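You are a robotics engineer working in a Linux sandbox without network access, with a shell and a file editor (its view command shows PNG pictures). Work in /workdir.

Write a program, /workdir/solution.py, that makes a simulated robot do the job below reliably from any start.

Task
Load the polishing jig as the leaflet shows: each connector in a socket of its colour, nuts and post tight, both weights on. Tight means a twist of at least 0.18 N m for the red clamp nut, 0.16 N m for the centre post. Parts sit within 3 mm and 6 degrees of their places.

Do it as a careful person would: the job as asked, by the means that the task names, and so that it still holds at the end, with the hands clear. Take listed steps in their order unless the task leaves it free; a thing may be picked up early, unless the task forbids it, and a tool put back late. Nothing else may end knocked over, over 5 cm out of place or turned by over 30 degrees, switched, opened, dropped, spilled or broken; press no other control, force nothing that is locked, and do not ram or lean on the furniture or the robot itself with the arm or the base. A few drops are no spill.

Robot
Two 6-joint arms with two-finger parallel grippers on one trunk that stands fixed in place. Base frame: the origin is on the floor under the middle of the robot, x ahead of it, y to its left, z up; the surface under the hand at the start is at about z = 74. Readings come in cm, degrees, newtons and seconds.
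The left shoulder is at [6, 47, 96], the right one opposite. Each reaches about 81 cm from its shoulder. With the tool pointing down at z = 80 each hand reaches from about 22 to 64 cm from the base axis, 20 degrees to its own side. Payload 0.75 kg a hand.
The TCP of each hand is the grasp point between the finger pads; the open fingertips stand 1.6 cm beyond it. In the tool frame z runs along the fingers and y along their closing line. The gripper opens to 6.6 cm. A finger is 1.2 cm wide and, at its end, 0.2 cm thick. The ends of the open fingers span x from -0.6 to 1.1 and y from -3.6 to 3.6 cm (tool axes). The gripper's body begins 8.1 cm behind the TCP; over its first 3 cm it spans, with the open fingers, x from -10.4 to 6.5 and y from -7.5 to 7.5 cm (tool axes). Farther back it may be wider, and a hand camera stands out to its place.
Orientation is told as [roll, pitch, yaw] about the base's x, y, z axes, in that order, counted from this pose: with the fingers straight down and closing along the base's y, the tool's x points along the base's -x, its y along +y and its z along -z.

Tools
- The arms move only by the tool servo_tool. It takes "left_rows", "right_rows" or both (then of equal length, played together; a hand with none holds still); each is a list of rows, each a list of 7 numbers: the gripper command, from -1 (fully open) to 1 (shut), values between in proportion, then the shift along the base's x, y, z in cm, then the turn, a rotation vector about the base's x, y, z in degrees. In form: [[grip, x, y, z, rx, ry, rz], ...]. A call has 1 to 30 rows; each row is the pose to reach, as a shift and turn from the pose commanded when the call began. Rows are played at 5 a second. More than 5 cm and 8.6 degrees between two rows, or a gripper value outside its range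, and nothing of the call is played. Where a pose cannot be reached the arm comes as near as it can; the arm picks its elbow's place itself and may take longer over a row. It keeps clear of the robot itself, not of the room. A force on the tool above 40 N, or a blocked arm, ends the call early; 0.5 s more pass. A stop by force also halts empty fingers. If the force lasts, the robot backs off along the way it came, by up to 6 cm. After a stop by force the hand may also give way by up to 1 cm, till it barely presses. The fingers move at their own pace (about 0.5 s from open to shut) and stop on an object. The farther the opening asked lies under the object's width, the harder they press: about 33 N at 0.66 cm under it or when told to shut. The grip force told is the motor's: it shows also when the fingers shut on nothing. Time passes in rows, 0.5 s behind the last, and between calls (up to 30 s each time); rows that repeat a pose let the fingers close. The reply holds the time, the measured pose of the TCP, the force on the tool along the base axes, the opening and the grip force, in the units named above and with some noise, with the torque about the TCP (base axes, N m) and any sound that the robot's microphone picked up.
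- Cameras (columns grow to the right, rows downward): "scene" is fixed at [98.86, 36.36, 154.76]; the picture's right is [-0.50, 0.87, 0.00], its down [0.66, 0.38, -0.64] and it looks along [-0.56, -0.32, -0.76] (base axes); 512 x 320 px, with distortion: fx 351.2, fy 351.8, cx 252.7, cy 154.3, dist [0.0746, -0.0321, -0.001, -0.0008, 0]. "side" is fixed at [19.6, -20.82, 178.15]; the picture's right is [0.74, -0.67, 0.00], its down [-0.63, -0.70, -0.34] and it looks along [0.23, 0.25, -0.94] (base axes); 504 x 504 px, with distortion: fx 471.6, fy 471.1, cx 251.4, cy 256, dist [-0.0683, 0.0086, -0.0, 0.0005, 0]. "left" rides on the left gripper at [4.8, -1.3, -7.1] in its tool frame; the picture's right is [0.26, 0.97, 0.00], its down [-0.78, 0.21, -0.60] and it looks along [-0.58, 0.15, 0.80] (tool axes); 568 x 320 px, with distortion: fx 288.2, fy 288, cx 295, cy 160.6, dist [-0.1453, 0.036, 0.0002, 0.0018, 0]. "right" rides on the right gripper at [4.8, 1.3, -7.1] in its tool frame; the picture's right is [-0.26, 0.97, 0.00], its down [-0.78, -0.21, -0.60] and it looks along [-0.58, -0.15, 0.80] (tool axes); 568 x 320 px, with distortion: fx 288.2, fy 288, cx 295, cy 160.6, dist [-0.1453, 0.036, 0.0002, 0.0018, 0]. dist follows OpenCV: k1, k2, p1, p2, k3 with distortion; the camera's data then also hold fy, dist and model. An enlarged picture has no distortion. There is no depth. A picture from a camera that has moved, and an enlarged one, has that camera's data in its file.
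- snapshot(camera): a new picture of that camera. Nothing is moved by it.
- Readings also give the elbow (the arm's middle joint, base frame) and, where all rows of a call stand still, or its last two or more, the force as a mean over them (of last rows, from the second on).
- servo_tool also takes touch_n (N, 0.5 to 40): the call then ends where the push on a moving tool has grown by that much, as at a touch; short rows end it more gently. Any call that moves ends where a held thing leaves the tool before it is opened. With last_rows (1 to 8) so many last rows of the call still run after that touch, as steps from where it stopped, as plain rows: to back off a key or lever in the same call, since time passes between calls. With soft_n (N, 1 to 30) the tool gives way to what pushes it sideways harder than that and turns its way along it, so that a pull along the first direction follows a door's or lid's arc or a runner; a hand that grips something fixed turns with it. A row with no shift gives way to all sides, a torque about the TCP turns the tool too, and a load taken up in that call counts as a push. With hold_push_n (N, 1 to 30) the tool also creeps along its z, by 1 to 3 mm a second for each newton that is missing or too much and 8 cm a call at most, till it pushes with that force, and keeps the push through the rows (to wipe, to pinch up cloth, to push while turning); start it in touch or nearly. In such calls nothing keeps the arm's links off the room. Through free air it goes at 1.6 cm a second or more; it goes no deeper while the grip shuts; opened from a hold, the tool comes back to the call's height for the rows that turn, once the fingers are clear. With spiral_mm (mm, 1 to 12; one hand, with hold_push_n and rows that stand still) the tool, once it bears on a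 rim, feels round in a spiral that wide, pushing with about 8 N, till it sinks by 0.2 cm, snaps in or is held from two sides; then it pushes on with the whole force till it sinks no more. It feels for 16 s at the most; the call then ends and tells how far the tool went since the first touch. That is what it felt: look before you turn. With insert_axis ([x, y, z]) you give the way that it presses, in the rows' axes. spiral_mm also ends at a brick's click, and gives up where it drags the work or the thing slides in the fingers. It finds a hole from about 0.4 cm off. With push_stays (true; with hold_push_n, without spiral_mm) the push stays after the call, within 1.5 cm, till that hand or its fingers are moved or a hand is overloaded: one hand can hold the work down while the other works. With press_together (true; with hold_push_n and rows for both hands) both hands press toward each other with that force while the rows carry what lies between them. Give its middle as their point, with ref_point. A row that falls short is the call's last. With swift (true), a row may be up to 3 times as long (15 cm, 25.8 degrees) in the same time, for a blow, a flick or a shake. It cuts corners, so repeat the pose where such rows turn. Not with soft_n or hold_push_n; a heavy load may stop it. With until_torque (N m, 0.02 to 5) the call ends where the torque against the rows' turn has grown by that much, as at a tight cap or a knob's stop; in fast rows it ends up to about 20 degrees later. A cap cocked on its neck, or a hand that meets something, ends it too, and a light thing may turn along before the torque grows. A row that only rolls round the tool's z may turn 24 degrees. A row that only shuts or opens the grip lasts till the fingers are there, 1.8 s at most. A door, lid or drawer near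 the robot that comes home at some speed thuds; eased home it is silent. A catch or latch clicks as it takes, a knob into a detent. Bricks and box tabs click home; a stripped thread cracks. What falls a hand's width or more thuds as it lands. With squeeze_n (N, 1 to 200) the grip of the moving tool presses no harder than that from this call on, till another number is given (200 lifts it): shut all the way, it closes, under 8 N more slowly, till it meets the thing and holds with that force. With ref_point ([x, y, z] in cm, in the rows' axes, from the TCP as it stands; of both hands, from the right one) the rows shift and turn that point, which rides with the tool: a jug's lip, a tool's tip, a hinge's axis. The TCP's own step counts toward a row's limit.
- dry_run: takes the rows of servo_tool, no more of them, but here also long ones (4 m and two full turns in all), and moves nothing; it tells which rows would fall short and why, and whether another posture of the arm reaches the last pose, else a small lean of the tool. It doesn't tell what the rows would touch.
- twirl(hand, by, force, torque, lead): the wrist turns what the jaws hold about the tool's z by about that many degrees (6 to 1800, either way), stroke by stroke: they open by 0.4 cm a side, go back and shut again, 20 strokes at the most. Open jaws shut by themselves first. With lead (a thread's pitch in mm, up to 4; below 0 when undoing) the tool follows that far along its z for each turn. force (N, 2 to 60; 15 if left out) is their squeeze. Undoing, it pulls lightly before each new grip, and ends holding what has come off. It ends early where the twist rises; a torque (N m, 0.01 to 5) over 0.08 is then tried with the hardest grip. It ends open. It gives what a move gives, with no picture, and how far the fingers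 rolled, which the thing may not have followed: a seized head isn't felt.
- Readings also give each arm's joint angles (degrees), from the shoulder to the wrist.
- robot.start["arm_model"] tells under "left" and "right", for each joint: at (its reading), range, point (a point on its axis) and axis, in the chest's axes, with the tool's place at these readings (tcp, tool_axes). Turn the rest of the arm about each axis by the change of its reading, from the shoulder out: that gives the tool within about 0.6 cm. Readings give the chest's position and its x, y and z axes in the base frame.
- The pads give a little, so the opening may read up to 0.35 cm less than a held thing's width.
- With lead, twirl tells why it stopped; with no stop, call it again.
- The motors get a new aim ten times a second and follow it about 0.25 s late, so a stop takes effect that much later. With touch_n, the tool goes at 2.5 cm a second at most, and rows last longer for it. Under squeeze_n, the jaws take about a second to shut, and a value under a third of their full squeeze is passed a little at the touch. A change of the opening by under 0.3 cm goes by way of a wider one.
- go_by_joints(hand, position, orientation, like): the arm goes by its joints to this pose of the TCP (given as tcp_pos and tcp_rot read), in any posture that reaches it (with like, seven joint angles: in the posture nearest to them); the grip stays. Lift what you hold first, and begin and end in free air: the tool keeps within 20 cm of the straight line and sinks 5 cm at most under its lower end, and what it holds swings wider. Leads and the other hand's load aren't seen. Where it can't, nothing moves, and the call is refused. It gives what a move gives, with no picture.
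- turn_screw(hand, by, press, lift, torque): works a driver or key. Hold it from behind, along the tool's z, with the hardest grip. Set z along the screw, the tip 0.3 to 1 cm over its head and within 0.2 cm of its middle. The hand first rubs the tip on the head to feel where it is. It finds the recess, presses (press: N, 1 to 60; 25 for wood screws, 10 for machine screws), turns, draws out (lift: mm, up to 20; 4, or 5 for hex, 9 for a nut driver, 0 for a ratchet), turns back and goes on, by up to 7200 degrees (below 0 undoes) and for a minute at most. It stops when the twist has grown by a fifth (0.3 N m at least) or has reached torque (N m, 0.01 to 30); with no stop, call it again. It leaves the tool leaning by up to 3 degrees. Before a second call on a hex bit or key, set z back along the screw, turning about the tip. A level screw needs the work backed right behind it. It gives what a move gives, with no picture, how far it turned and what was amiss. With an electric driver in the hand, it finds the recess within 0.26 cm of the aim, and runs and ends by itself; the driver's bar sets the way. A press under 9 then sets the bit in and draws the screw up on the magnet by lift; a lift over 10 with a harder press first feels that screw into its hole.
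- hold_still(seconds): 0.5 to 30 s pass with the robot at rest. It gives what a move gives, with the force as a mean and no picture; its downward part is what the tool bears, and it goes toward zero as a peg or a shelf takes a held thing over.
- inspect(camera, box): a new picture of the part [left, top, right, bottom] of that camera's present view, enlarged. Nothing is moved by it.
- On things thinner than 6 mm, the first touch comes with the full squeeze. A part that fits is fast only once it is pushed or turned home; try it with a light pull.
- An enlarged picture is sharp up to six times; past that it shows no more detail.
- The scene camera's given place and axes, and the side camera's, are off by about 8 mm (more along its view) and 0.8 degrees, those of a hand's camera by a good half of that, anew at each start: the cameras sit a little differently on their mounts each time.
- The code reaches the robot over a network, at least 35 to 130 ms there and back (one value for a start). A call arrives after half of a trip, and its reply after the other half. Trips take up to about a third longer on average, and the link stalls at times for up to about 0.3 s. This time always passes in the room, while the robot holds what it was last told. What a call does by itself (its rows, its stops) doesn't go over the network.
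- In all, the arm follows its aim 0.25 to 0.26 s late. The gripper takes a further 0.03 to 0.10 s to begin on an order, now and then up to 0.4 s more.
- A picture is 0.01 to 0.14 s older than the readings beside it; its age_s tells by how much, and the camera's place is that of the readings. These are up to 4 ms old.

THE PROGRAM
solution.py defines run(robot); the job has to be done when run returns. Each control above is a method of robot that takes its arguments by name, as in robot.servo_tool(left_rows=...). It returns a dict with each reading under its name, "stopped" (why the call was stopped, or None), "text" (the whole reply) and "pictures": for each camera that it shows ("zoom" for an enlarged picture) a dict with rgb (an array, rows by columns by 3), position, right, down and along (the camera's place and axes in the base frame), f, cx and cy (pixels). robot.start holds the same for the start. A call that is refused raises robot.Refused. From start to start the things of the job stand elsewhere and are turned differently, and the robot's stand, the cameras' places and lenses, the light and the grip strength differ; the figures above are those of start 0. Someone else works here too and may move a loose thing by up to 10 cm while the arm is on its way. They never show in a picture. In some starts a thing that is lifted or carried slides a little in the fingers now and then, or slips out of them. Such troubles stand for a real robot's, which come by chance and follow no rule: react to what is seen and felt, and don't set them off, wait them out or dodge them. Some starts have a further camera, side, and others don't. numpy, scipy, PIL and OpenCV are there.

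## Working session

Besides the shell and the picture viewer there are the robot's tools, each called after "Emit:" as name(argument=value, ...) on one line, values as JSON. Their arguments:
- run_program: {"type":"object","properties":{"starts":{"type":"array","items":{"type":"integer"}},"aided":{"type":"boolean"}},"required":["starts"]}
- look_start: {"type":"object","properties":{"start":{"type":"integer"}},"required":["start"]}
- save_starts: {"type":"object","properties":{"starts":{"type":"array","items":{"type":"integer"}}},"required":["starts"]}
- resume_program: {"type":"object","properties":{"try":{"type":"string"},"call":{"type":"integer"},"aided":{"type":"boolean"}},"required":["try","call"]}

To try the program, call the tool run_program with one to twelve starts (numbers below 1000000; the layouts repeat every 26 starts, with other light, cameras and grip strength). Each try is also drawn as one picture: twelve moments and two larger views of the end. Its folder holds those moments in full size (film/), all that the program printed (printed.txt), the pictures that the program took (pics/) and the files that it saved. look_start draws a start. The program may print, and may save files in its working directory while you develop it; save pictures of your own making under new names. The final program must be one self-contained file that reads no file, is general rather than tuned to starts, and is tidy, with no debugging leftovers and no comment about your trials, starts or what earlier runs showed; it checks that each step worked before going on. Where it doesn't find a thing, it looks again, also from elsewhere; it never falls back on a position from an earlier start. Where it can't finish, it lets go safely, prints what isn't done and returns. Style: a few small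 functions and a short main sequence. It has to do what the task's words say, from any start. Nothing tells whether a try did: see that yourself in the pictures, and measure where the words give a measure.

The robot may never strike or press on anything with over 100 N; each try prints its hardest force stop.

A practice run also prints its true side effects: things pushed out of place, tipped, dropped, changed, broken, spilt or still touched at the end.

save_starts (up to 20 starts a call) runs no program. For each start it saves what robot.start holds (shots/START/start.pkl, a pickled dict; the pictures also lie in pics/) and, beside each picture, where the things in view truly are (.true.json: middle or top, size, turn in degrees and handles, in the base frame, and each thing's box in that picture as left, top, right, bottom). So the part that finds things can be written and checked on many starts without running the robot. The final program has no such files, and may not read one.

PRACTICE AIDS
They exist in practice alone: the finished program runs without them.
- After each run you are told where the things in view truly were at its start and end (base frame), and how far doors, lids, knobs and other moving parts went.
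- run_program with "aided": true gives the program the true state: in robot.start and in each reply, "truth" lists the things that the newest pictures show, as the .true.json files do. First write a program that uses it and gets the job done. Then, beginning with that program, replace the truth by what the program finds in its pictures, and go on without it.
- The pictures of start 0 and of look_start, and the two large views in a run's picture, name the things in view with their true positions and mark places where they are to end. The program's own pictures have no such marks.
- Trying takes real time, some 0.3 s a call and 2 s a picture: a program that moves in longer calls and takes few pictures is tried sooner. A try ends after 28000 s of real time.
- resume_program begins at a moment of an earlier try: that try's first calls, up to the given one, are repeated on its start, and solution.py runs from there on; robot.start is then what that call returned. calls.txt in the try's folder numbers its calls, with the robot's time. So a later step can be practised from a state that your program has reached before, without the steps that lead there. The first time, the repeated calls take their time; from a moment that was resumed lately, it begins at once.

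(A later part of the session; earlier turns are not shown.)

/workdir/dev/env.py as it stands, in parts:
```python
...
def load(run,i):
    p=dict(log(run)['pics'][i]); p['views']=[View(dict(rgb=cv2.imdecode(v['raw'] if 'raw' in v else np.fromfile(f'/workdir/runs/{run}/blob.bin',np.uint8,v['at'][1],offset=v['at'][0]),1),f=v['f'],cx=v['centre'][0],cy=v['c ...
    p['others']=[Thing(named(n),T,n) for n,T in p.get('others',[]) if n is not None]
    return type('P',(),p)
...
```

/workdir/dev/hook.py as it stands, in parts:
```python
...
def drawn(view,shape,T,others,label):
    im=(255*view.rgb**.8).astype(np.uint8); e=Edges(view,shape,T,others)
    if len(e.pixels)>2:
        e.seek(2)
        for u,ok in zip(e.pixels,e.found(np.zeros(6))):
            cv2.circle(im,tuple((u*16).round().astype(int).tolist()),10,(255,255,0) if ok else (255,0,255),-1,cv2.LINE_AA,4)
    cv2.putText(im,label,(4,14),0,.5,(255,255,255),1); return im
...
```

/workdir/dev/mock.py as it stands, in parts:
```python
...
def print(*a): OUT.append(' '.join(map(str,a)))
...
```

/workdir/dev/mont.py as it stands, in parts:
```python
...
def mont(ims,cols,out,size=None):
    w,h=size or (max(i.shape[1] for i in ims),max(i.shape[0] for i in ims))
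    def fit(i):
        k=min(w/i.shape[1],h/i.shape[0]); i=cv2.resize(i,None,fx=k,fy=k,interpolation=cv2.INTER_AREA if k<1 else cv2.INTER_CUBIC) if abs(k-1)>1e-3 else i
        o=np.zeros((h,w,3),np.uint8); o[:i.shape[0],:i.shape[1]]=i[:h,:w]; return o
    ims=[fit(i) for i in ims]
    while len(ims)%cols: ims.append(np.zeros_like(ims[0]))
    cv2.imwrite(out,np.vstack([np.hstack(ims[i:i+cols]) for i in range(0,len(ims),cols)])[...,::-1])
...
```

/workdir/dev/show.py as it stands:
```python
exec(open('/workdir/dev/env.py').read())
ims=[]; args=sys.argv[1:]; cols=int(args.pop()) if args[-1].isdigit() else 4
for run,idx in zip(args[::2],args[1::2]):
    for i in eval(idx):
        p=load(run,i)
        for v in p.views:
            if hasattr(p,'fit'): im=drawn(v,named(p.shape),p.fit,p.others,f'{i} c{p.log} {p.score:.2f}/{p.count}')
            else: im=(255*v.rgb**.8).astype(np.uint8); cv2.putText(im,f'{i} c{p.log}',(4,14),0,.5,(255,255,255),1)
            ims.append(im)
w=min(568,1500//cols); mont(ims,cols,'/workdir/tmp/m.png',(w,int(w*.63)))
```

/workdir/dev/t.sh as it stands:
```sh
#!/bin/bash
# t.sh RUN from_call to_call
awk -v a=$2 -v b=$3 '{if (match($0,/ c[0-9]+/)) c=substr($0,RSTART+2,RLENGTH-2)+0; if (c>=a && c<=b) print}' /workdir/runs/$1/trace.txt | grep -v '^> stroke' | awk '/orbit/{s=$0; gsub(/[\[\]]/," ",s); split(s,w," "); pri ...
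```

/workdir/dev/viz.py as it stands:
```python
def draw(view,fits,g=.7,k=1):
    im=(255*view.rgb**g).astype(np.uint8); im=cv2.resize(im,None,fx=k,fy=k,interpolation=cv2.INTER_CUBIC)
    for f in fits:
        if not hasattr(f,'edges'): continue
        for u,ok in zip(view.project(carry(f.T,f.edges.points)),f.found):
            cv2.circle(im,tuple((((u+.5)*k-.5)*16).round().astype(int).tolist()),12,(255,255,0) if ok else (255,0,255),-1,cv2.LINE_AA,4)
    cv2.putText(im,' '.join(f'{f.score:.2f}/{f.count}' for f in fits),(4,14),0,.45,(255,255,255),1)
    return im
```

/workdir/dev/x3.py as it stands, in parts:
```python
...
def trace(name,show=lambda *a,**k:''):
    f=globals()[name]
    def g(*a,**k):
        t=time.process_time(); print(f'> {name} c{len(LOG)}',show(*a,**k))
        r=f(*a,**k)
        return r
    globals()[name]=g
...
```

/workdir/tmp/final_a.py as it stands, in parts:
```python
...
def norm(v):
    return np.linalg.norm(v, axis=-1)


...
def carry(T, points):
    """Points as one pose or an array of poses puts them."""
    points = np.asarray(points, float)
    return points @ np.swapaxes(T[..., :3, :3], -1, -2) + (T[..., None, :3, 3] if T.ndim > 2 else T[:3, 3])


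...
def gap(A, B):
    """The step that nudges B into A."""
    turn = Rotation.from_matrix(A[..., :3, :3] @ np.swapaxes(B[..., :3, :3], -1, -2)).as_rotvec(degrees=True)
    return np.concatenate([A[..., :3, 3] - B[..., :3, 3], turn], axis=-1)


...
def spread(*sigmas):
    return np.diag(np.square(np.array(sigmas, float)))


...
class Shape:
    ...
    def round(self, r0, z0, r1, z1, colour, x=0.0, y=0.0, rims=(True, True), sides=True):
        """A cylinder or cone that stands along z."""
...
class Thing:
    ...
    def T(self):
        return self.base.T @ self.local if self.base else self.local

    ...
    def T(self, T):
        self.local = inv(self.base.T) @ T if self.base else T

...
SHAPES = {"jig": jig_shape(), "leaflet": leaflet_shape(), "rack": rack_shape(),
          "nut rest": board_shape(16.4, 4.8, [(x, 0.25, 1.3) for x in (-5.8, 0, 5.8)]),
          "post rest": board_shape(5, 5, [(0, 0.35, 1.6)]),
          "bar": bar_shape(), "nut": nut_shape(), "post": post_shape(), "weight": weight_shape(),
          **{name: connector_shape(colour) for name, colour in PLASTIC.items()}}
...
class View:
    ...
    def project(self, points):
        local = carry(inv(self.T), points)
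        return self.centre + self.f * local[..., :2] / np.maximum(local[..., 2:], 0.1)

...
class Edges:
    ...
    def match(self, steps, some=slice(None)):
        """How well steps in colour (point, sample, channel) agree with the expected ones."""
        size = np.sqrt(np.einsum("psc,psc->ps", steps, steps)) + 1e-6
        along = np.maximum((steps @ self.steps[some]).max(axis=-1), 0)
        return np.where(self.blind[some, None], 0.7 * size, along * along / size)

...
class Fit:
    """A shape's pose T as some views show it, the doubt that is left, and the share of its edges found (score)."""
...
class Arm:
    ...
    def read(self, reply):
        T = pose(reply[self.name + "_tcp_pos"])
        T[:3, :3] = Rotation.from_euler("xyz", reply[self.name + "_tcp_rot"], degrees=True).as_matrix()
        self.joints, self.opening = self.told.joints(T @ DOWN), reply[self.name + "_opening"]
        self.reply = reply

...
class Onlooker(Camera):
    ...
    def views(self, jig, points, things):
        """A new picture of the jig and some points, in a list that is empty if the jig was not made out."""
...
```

View /workdir/tmp/m.png

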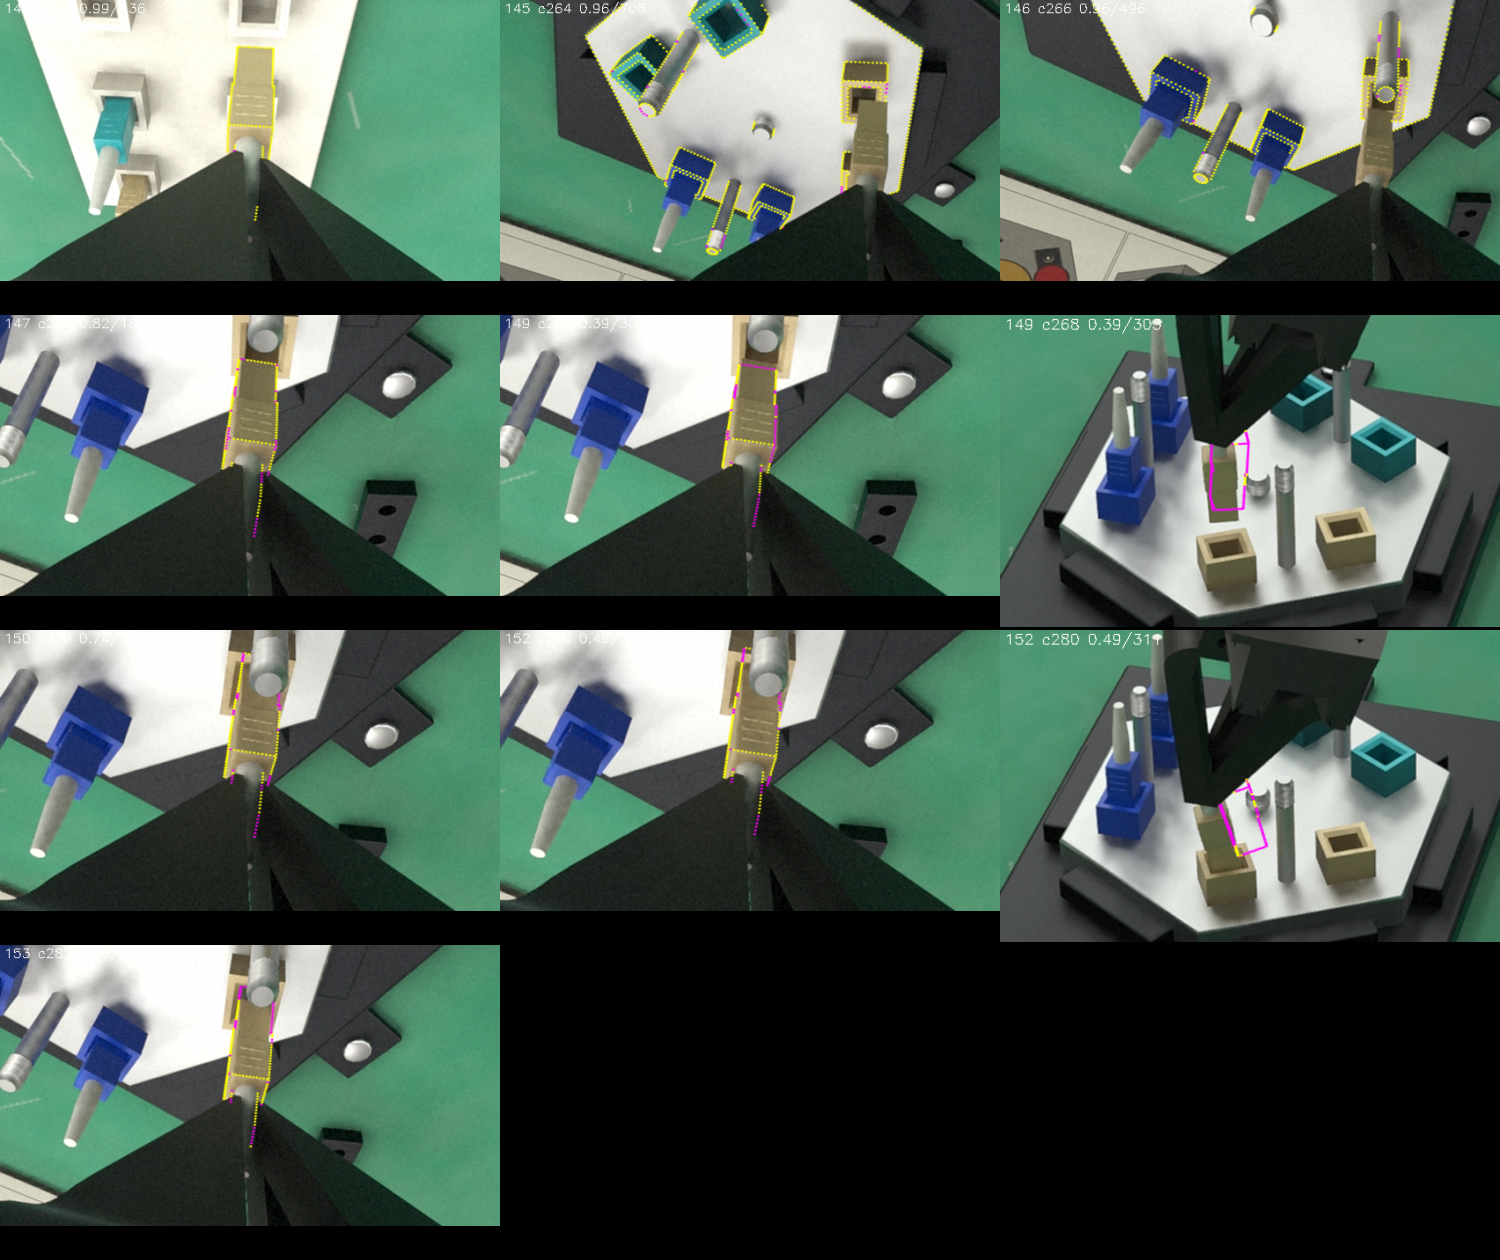

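```bash
cd /workdir && cat dev/env.py
```

```text
import sys,pickle,time,glob,os; sys.path.insert(0,'/workdir/dev'); sys.path.insert(0,'/workdir'); from mont import mont

for f in sorted(glob.glob('/workdir/src/*.py'))+['/workdir/dev/viz.py']: exec(compile(open(f).read(),f,'exec'))
np.set_printoptions(precision=2, suppress=True, linewidth=200)
RUNS={}
def log(run):
    if run not in RUNS: RUNS[run]=pickle.load(open(f'/workdir/runs/{run}/log.pkl','rb'))
    return RUNS[run]
PALMS={'palm1':palm_shape(1),'palm-1':palm_shape(-1)}
def named(n): return jaws(float(n)) if not isinstance(n,str) else SHAPES.get(n) or PALMS.get(n) or STAND.shape
def load(run,i):
    p=dict(log(run)['pics'][i]); p['views']=[View(dict(rgb=cv2.imdecode(v['raw'] if 'raw' in v else np.fromfile(f'/workdir/runs/{run}/blob.bin',np.uint8,v['at'][1],offset=v['at'][0]),1),f=v['f'],cx=v['centre'][0],cy=v['centre'][1]),v['T']) for v in p.get('views',[p])]
    p['others']=[Thing(named(n),T,n) for n,T in p.get('others',[]) if n is not None]
    return type('P',(),p)
exec('def drawn('+open('/workdir/dev/hook.py').read().split('def drawn(')[1].split('def note(')[0])
def true_at(run,c,name=None,near=None):
    L=log(run)['log']
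    while not L[c-1].get('truth') or not pickle.loads(L[c-1]['truth']): c-=1
    return [(t['name'][:12],t['centre'],t['tilt'],t['yaw']) for t in pickle.loads(L[c-1]['truth']) if (name is None or name in t['name']) and (near is None or norm(np.array(t['centre'][:2])-near)<3)]
```

```bash
cd /workdir && dev/t.sh 033_start120 1360 1560 | cut -c1-170 | head -110; python3 dev/show.py 033_start120 '[309,310,434,435,436,460,461,462]' 4
```

```text
 < stroke c1364 [0.05 0.06 0.05 0.07 -0.01 0.05 0.04 0.03 0. ]
 #429 c1365 jig* 0.88/154 [-0. -0.01 0. -0.04 0.01 0.09]
 #430 c1366 jig* 0.87/660 [0. 0.03 -0.04 0.03 -0.03 -0.03]
 #431 c1367 post** 0.70/507 [0.01 0.03 -0.05 -0.12 0.07 -0. ]
 < gauge c1367 -0.02
 < stroke c1377 [-0.01 0.04 0.07 0.23 0.3 0.45]
 < stroke c1381 [0.57]
 #432 c1383 jig* 0.93/128 [0.06 0.04 0.11 -0.04 -0.23 -0.13]
 #433 c1384 jig* 0.89/680 [-0.07 -0.07 -0.07 0.05 0.16 -0.04]
 #434 c1385 post** 0.69/665 [-0.01 0.02 -0.08 0.09 0.22 -0. ]
 < gauge c1385 -0.13
 < stands c1385 True
CHECKPOINT s13 1385
== the lower weight c1385 tNone
 < clearing_leg c1385 None
 < next_leg c1385 cpu 139
> pick c1385 right weight az60 sl15 [28.89 -23.8 73.97] tilt 1
 #435 c1388 weight* 0.47/199 [-1.2 -1.14 0.06 0.73 0.24 -0.35]
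 < clearing_leg c1388 None
 < next_leg c1388 cpu 142
> pick c1388 right weight az60 sl15 [27.69 -24.94 74.03] tilt 0
 #436 c1391 weight* 0.03/196 [-0.23 0.02 0.01 0. -0.02 -0. ]
Trouble with the lower weight: the part is not where it was.
> recover c1391 
> survey c1396 []
> survey c1397 []
> survey c1397 ['weight']
 #437 overview left [24.98 19.97 106.11]
 #438 overview left [39.98 10.04 105.99]
 #439 overview left [30.08 44.92 105.98]
 #440 overview left [44.9 24.9 105.97]
 #441 overview left [24.98 55.08 106. ]
 #442 overview left [39.98 30. 105.96]
 #443 overview left [25.11 5.13 105.99]
 #444 overview right [24.99 -20. 105.92]
 #445 overview right [40.24 -9.9 105.25]
 #446 c1424 weight* 0.74/205 [-0.39 -0.33 -0.12 -0.03 -0.05 -0. ]
THINGS blue[52.5, -11.5, 76.4]/1 beige[48.7, -5.2, 76.3]/1 teal[48.3, -13.7, 76.4]/1 blue[52.6, -7.7, 76.4]/1 beige[45.3, -7.0, 76.3]/1 teal[45.1, -11.7, 76.3]/1 nut[46.7
 < clearing_leg c1426 None
 < next_leg c1426 cpu 146
> pick c1426 right weight az195 sl20 [59.86 -31.9 73.94] tilt 0
 #447 c1429 weight* 0.78/199 [-0.23 -0.03 -0.06 0.03 0.07 0. ]
 #448 c1431 weight* 0.78/199 [0.02 -0.01 0.01 0.05 0.01 -0. ]
 #449 c1436 weight* 0.71/197 [0.08 -0. 0.08 0.2 -0.2 0.05]
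> insert c1436 the lower weight az5
 #450 c1438 jig* 0.83/342 [-0.05 -0.11 -0.14 0.29 0.38 -0.09]
 #451 c1440 jig* 0.88/137 [-0. 0.02 -0.08 0.07 0.14 0.04]
 #452 c1441 weight* 0.73/196 [-0.02 -0.03 0.01 -0.01 0.23 0.03]
 #453 c1442 jig* 0.88/553 [0.09 0.2 0.11 -0.08 -0.33 0.15]
 #454 c1442 weight** 0.82/356 [-0.04 -0.02 0.02 0. 0.33 -0.05]
 < peck c1449 [-0.05 -0.02 -0.42 0.18 0.39 0.2 ]
 #455 c1450 weight* 0.74/197 [0.01 0.01 -0.01 0.57 -0.66 -0.01]
 #456 c1451 jig* 0.89/657 [0. -0.02 0.01 -0.07 -0.11 -0.04]
 #457 c1451 weight** 0.85/358 [-0.01 -0. 0.01 -0.26 0.7 0. ]
 < miss_of c1451 [0.08 3.39]
 < sink c1461 [0.09 0.05 0.11 -0.82 1.54 0.35]
 #458 c1464 jig* 0.89/117 [-0. 0.03 0.11 0.13 0.17 0.11]
 #459 c1465 jig* 0.86/660 [0. 0.01 -0.01 -0.06 -0.03 -0.03]
 #460 c1466 weight** 0.76/372 [0.09 0.12 -0.01 0.11 0.91 0.01]
 < gauge c1466 -0.01
 < stands c1466 True
CHECKPOINT s14 1466
== the upper weight c1466 tNone
 < clearing_leg c1466 None
 < next_leg c1466 cpu 150
> pick c1466 right weight az90 sl15 [22.67 -27.93 73.94] tilt 0
 #461 c1470 weight* 0.48/199 [-0.13 -0.02 0.1 -0.23 0.54 0.03]
 #462 c1472 weight* 0.34/198 [-0.06 -0.02 -0.03 0.04 -0.17 0. ]
Trouble with the upper weight: the part is not where it was.
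> recover c1472 
> survey c1480 []
> survey c1481 []
> survey c1481 ['weight']
 #463 overview left [24.98 19.97 105.97]
 #464 overview left [39.9 10.11 106.06]
 #465 overview left [30.01 45.03 106. ]
 #466 overview left [44.87 25.07 105.99]
 #467 overview left [25.06 55.08 105.98]
 #468 overview left [40.04 30.01 105.99]
 #469 overview left [25. 5.01 105.94]
 #470 overview right [24.92 -20.02 105.99]
 #471 overview right [40.17 -10.11 105.84]
 #472 c1508 weight* 0.74/204 [-0.4 -0.12 -0.19 -0.04 -0.03 -0. ]
THINGS blue[52.4, -11.6, 76.1]/0 beige[48.6, -5.3, 76.1]/0 teal[48.3, -13.8, 76.1]/0 blue[52.6, -7.8, 76.1]/0 beige[45.3, -7.1, 76.1]/0 teal[45.1, -11.7, 76.1]/0 nut[46.7
 < clearing_leg c1510 None
 < next_leg c1510 cpu 153
> pick c1510 right weight az90 sl15 [22.65 -27.88 73.94] tilt 0
 #473 c1516 weight* 0.41/198 [-0.13 -0.06 0.1 -0.34 0.63 0.03]
 #474 c1518 weight* 0.40/198 [-0.01 -0.01 -0.02 0.03 -0.07 0. ]
 #475 c1523 weight* 0.72/193 [-0.13 0.01 -0.1 0.18 -0.91 0.04]
> insert c1523 the upper weight az-179
 #476 c1527 jig* 0.89/334 [-0.03 -0.04 -0.04 -0.12 -0.03 -0.11]
 #477 c1529 jig* 1.00/63 [0.03 0.02 -0.01 0.1 0.15 0.2 ]
 #478 c1530 weight* 0.70/194 [0.01 0.01 -0.02 -0. -0.19 0. ]
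 #479 c1531 jig* 0.85/641 [0.02 0.04 0.04 0.1 -0.02 0.13]
 #480 c1531 weight** 0.87/324 [-0.05 -0.02 0.02 0.67 -1.12 -0.01]
 < peck c1535 [0.07 -0.04 -0.14 -0.29 0.11 -0.2 ]
 #481 c1536 weight* 0.84/191 [-0.03 -0.01 0.04 0.62 1.05 -0.02]
 #482 c1537 jig* 0.86/658 [-0. -0.01 0.02 0.06 -0.02 -0.01]
 #483 c1537 weight** 0.86/330 [0.04 0.01 -0.05 -0.6 -1.11 0.01]
 < miss_of c1537 [0.08 2.25]
 < sink c1544 [0.09 0.06 0.22 -0.83 0.89 -0.1 ]
 #484 c1547 jig* 0.97/65 [0.09 0.07 0.12 0.25 0.11 0.32]
 #485 c1548 jig* 0.86/660 [0.01 0.01 -0.02 -0.03 0. -0.01]
 #486 c1549 weight** 0.70/386 [0.13 0.13 0.1 2.07 -1.31 -0.02]
 < gauge c1549 0.1
 < stands c1549 True
CHECKPOINT s15 1549
The jig is loaded.
cpu 156 pics 487
```

View /workdir/tmp/m.png

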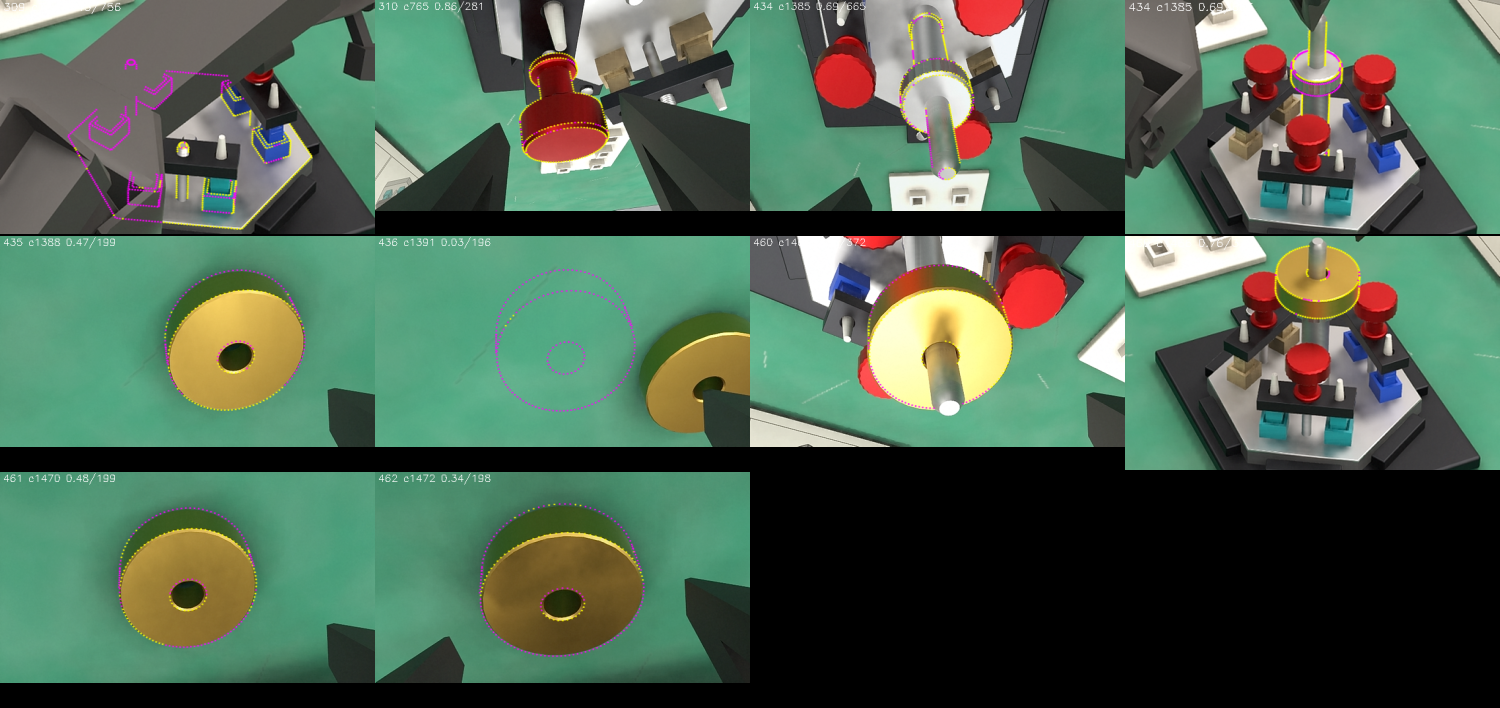

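```bash
cd /workdir && cat > tmp/spots.py <<'E'
import re,glob,collections,numpy as np
S=collections.defaultdict(list)
for d in sorted(glob.glob('/workdir/runs/03[013]_*')+glob.glob('/workdir/runs/029_*')):
    try: L=open(d+'/trace.txt').read().split('\n')
    except: continue
    phase=''; n=0
    for i,l in enumerate(L):
        if l.startswith('> '): phase=l.split()[1]; n=0
        m=re.match(r'\s+#(\d+) c(\d+) (\S+?)(\*+) ([\d.]+)/(\d+) \[(.*)\]',l)
        if m and phase in('pick','set_down','haul'):
            n+=1; s=float(m[5]); S[m[3]].append(s)
            if s<.55: print(d.split('/')[-1],phase,n,m[1],m[3],s,m[6],m[7].split()[:3],'TROUBLE' if L[i+1].startswith('Trouble') else '')
for k,v in S.items(): print(k,len(v),np.percentile(v,[1,5,25,50]).round(2))
E
python3 tmp/spots.py
```

```text
029_start10 pick 2 413 nut 0.0 278 ['0.', '0.', '0.'] TROUBLE
029_start12 pick 2 269 nut 0.02 288 ['-0.01', '0.02', '-0.'] TROUBLE
029_start13 pick 1 283 bar 0.0 292 ['-0.01', '0.04', '-0.'] TROUBLE
029_start6 pick 2 229 bar 0.0 310 ['-0.', '0.', '0.'] TROUBLE
029_start6 pick 3 427 weight 0.53 192 ['-0.02', '-0.01', '-0.06'] 
029_start8 pick 1 191 bar 0.0 269 ['0.', '0.', '0.'] TROUBLE
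030_start20 pick 2 151 teal 0.4 176 ['0.15', '0.09', '-0.'] 
030_start20 pick 3 152 teal 0.34 189 ['0.03', '0.09', '-0.01'] TROUBLE
030_start20 pick 2 159 teal 0.37 191 ['0.11', '0.09', '-0.'] TROUBLE
030_start20 pick 2 166 teal 0.34 192 ['0.12', '0.09', '-0.'] TROUBLE
030_start20 pick 2 173 teal 0.36 192 ['0.13', '0.09', '0.'] TROUBLE
030_start20 pick 2 180 teal 0.36 192 ['0.13', '0.09', '-0.'] TROUBLE
030_start20 pick 2 187 teal 0.34 193 ['0.11', '0.11', '-0.01'] TROUBLE
030_start20 pick 2 194 teal 0.33 192 ['0.11', '0.1', '-0.'] TROUBLE
030_start24 set_down 2 478 nut 0.43 175 ['-0.45', '-0.31', '-0.01'] 
030_start24 pick 1 479 nut 0.41 227 ['-0.18', '-0.27', '0.01'] 
030_start24 pick 2 480 nut 0.3 289 ['0.07', '-0.03', '0.'] TROUBLE
030_start43 pick 1 463 nut 0.52 108 ['0.41', '0.79', '-0.62'] 
030_start43 pick 1 482 nut 0.49 241 ['0.04', '0.34', '-0.84'] 
030_start49 pick 1 335 nut 0.36 280 ['0.19', '-0.07', '-0.09'] TROUBLE
031_start21 pick 2 199 bar 0.0 312 ['0.', '-0.', '0.'] TROUBLE
033_start113 pick 1 231 nut 0.0 280 ['0.', '0.', '0.'] TROUBLE
033_start114 pick 1 412 beige 0.43 268 ['-0.33', '-0.17', '-0.02'] 
033_start114 pick 2 413 beige 0.32 262 ['-0.', '0.09', '0.'] TROUBLE
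033_start120 pick 1 435 weight 0.47 199 ['-1.2', '-1.14', '0.06'] 
033_start120 pick 1 436 weight 0.03 196 ['-0.23', '0.02', '0.01'] TROUBLE
033_start120 pick 1 461 weight 0.48 199 ['-0.13', '-0.02', '0.1'] 
033_start120 pick 2 462 weight 0.34 198 ['-0.06', '-0.02', '-0.03'] TROUBLE
033_start120 pick 1 473 weight 0.41 198 ['-0.13', '-0.06', '0.1'] 
033_start120 pick 2 474 weight 0.4 198 ['-0.01', '-0.01', '-0.02'] 
rack 380 [0.74 0.79 0.86 0.9 ]
blue 307 [0.84 0.89 0.94 0.96]
beige 268 [0.62 0.78 0.86 0.92]
teal 305 [0.34 0.79 0.9  0.93]
bar 402 [0.67 0.78 0.88 0.96]
nut 408 [0.36 0.78 0.87 0.9 ]
post 129 [0.69 0.76 0.82 0.84]
weight 222 [0.4  0.56 0.68 0.73]
```

```bash
cd /workdir && cat > tmp/w1.py <<'E'
exec(open('/workdir/dev/env.py').read())
ims=[]
for run,i in [('033_start120',462),('033_start120',461),('033_start120',448),('029_start6',427)]:
    p=load(run,i); v=p.views[0]; im=drawn(v,SHAPES['weight'],p.fit,p.others,f'{i} {p.score:.2f}')
    c=v.project(carry(p.fit,(0,0,.7))); h=int(3.2*v.f/norm(v.T[:3,3]-p.fit[:3,3])); print(v.size,v.f,h,norm(v.T[:3,3]-p.fit[:3,3]), np.sqrt(p.doubt.diagonal()))
    ims.append(cv2.resize(cv2.getRectSubPix(im,(2*h,2*h),tuple(map(float,c))),(700,700),interpolation=cv2.INTER_CUBIC))
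    f=Fit([v],SHAPES['weight'],p.fit,spread(.5,.5,.5,3,3,3),p.others); print(f.score,gap(f.T,p.fit))
mont(ims,2,'/workdir/tmp/m.png',(700,700))
E
python3 tmp/w1.py
```

```text
[568 319] 541.8 149 11.612273032297974 [0.05 0.05 0.02 0.3  0.3  1.  ]
0.4444444444444444 [-0.07 -0.   -0.06 -0.16  0.73 -0.  ]
[568 319] 614.5 124 15.81423297545219 [0.32 0.32 0.08 0.54 0.54 3.  ]
0.4595959595959596 [-0.02  0.    0.01  0.01  0.47 -0.  ]
[568 319] 557.7 153 11.661743127459607 [0.05 0.05 0.02 0.3  0.3  1.  ]
0.7788944723618091 [-0.01  0.    0.01  0.01  0.03  0.  ]
[568 319] 513.5 159 10.305014680130977 [0.04 0.06 0.06 1.5  1.5  1.5 ]
0.5260416666666666 [-0.    0.01 -0.01  0.05  0.01 -0.  ]
```

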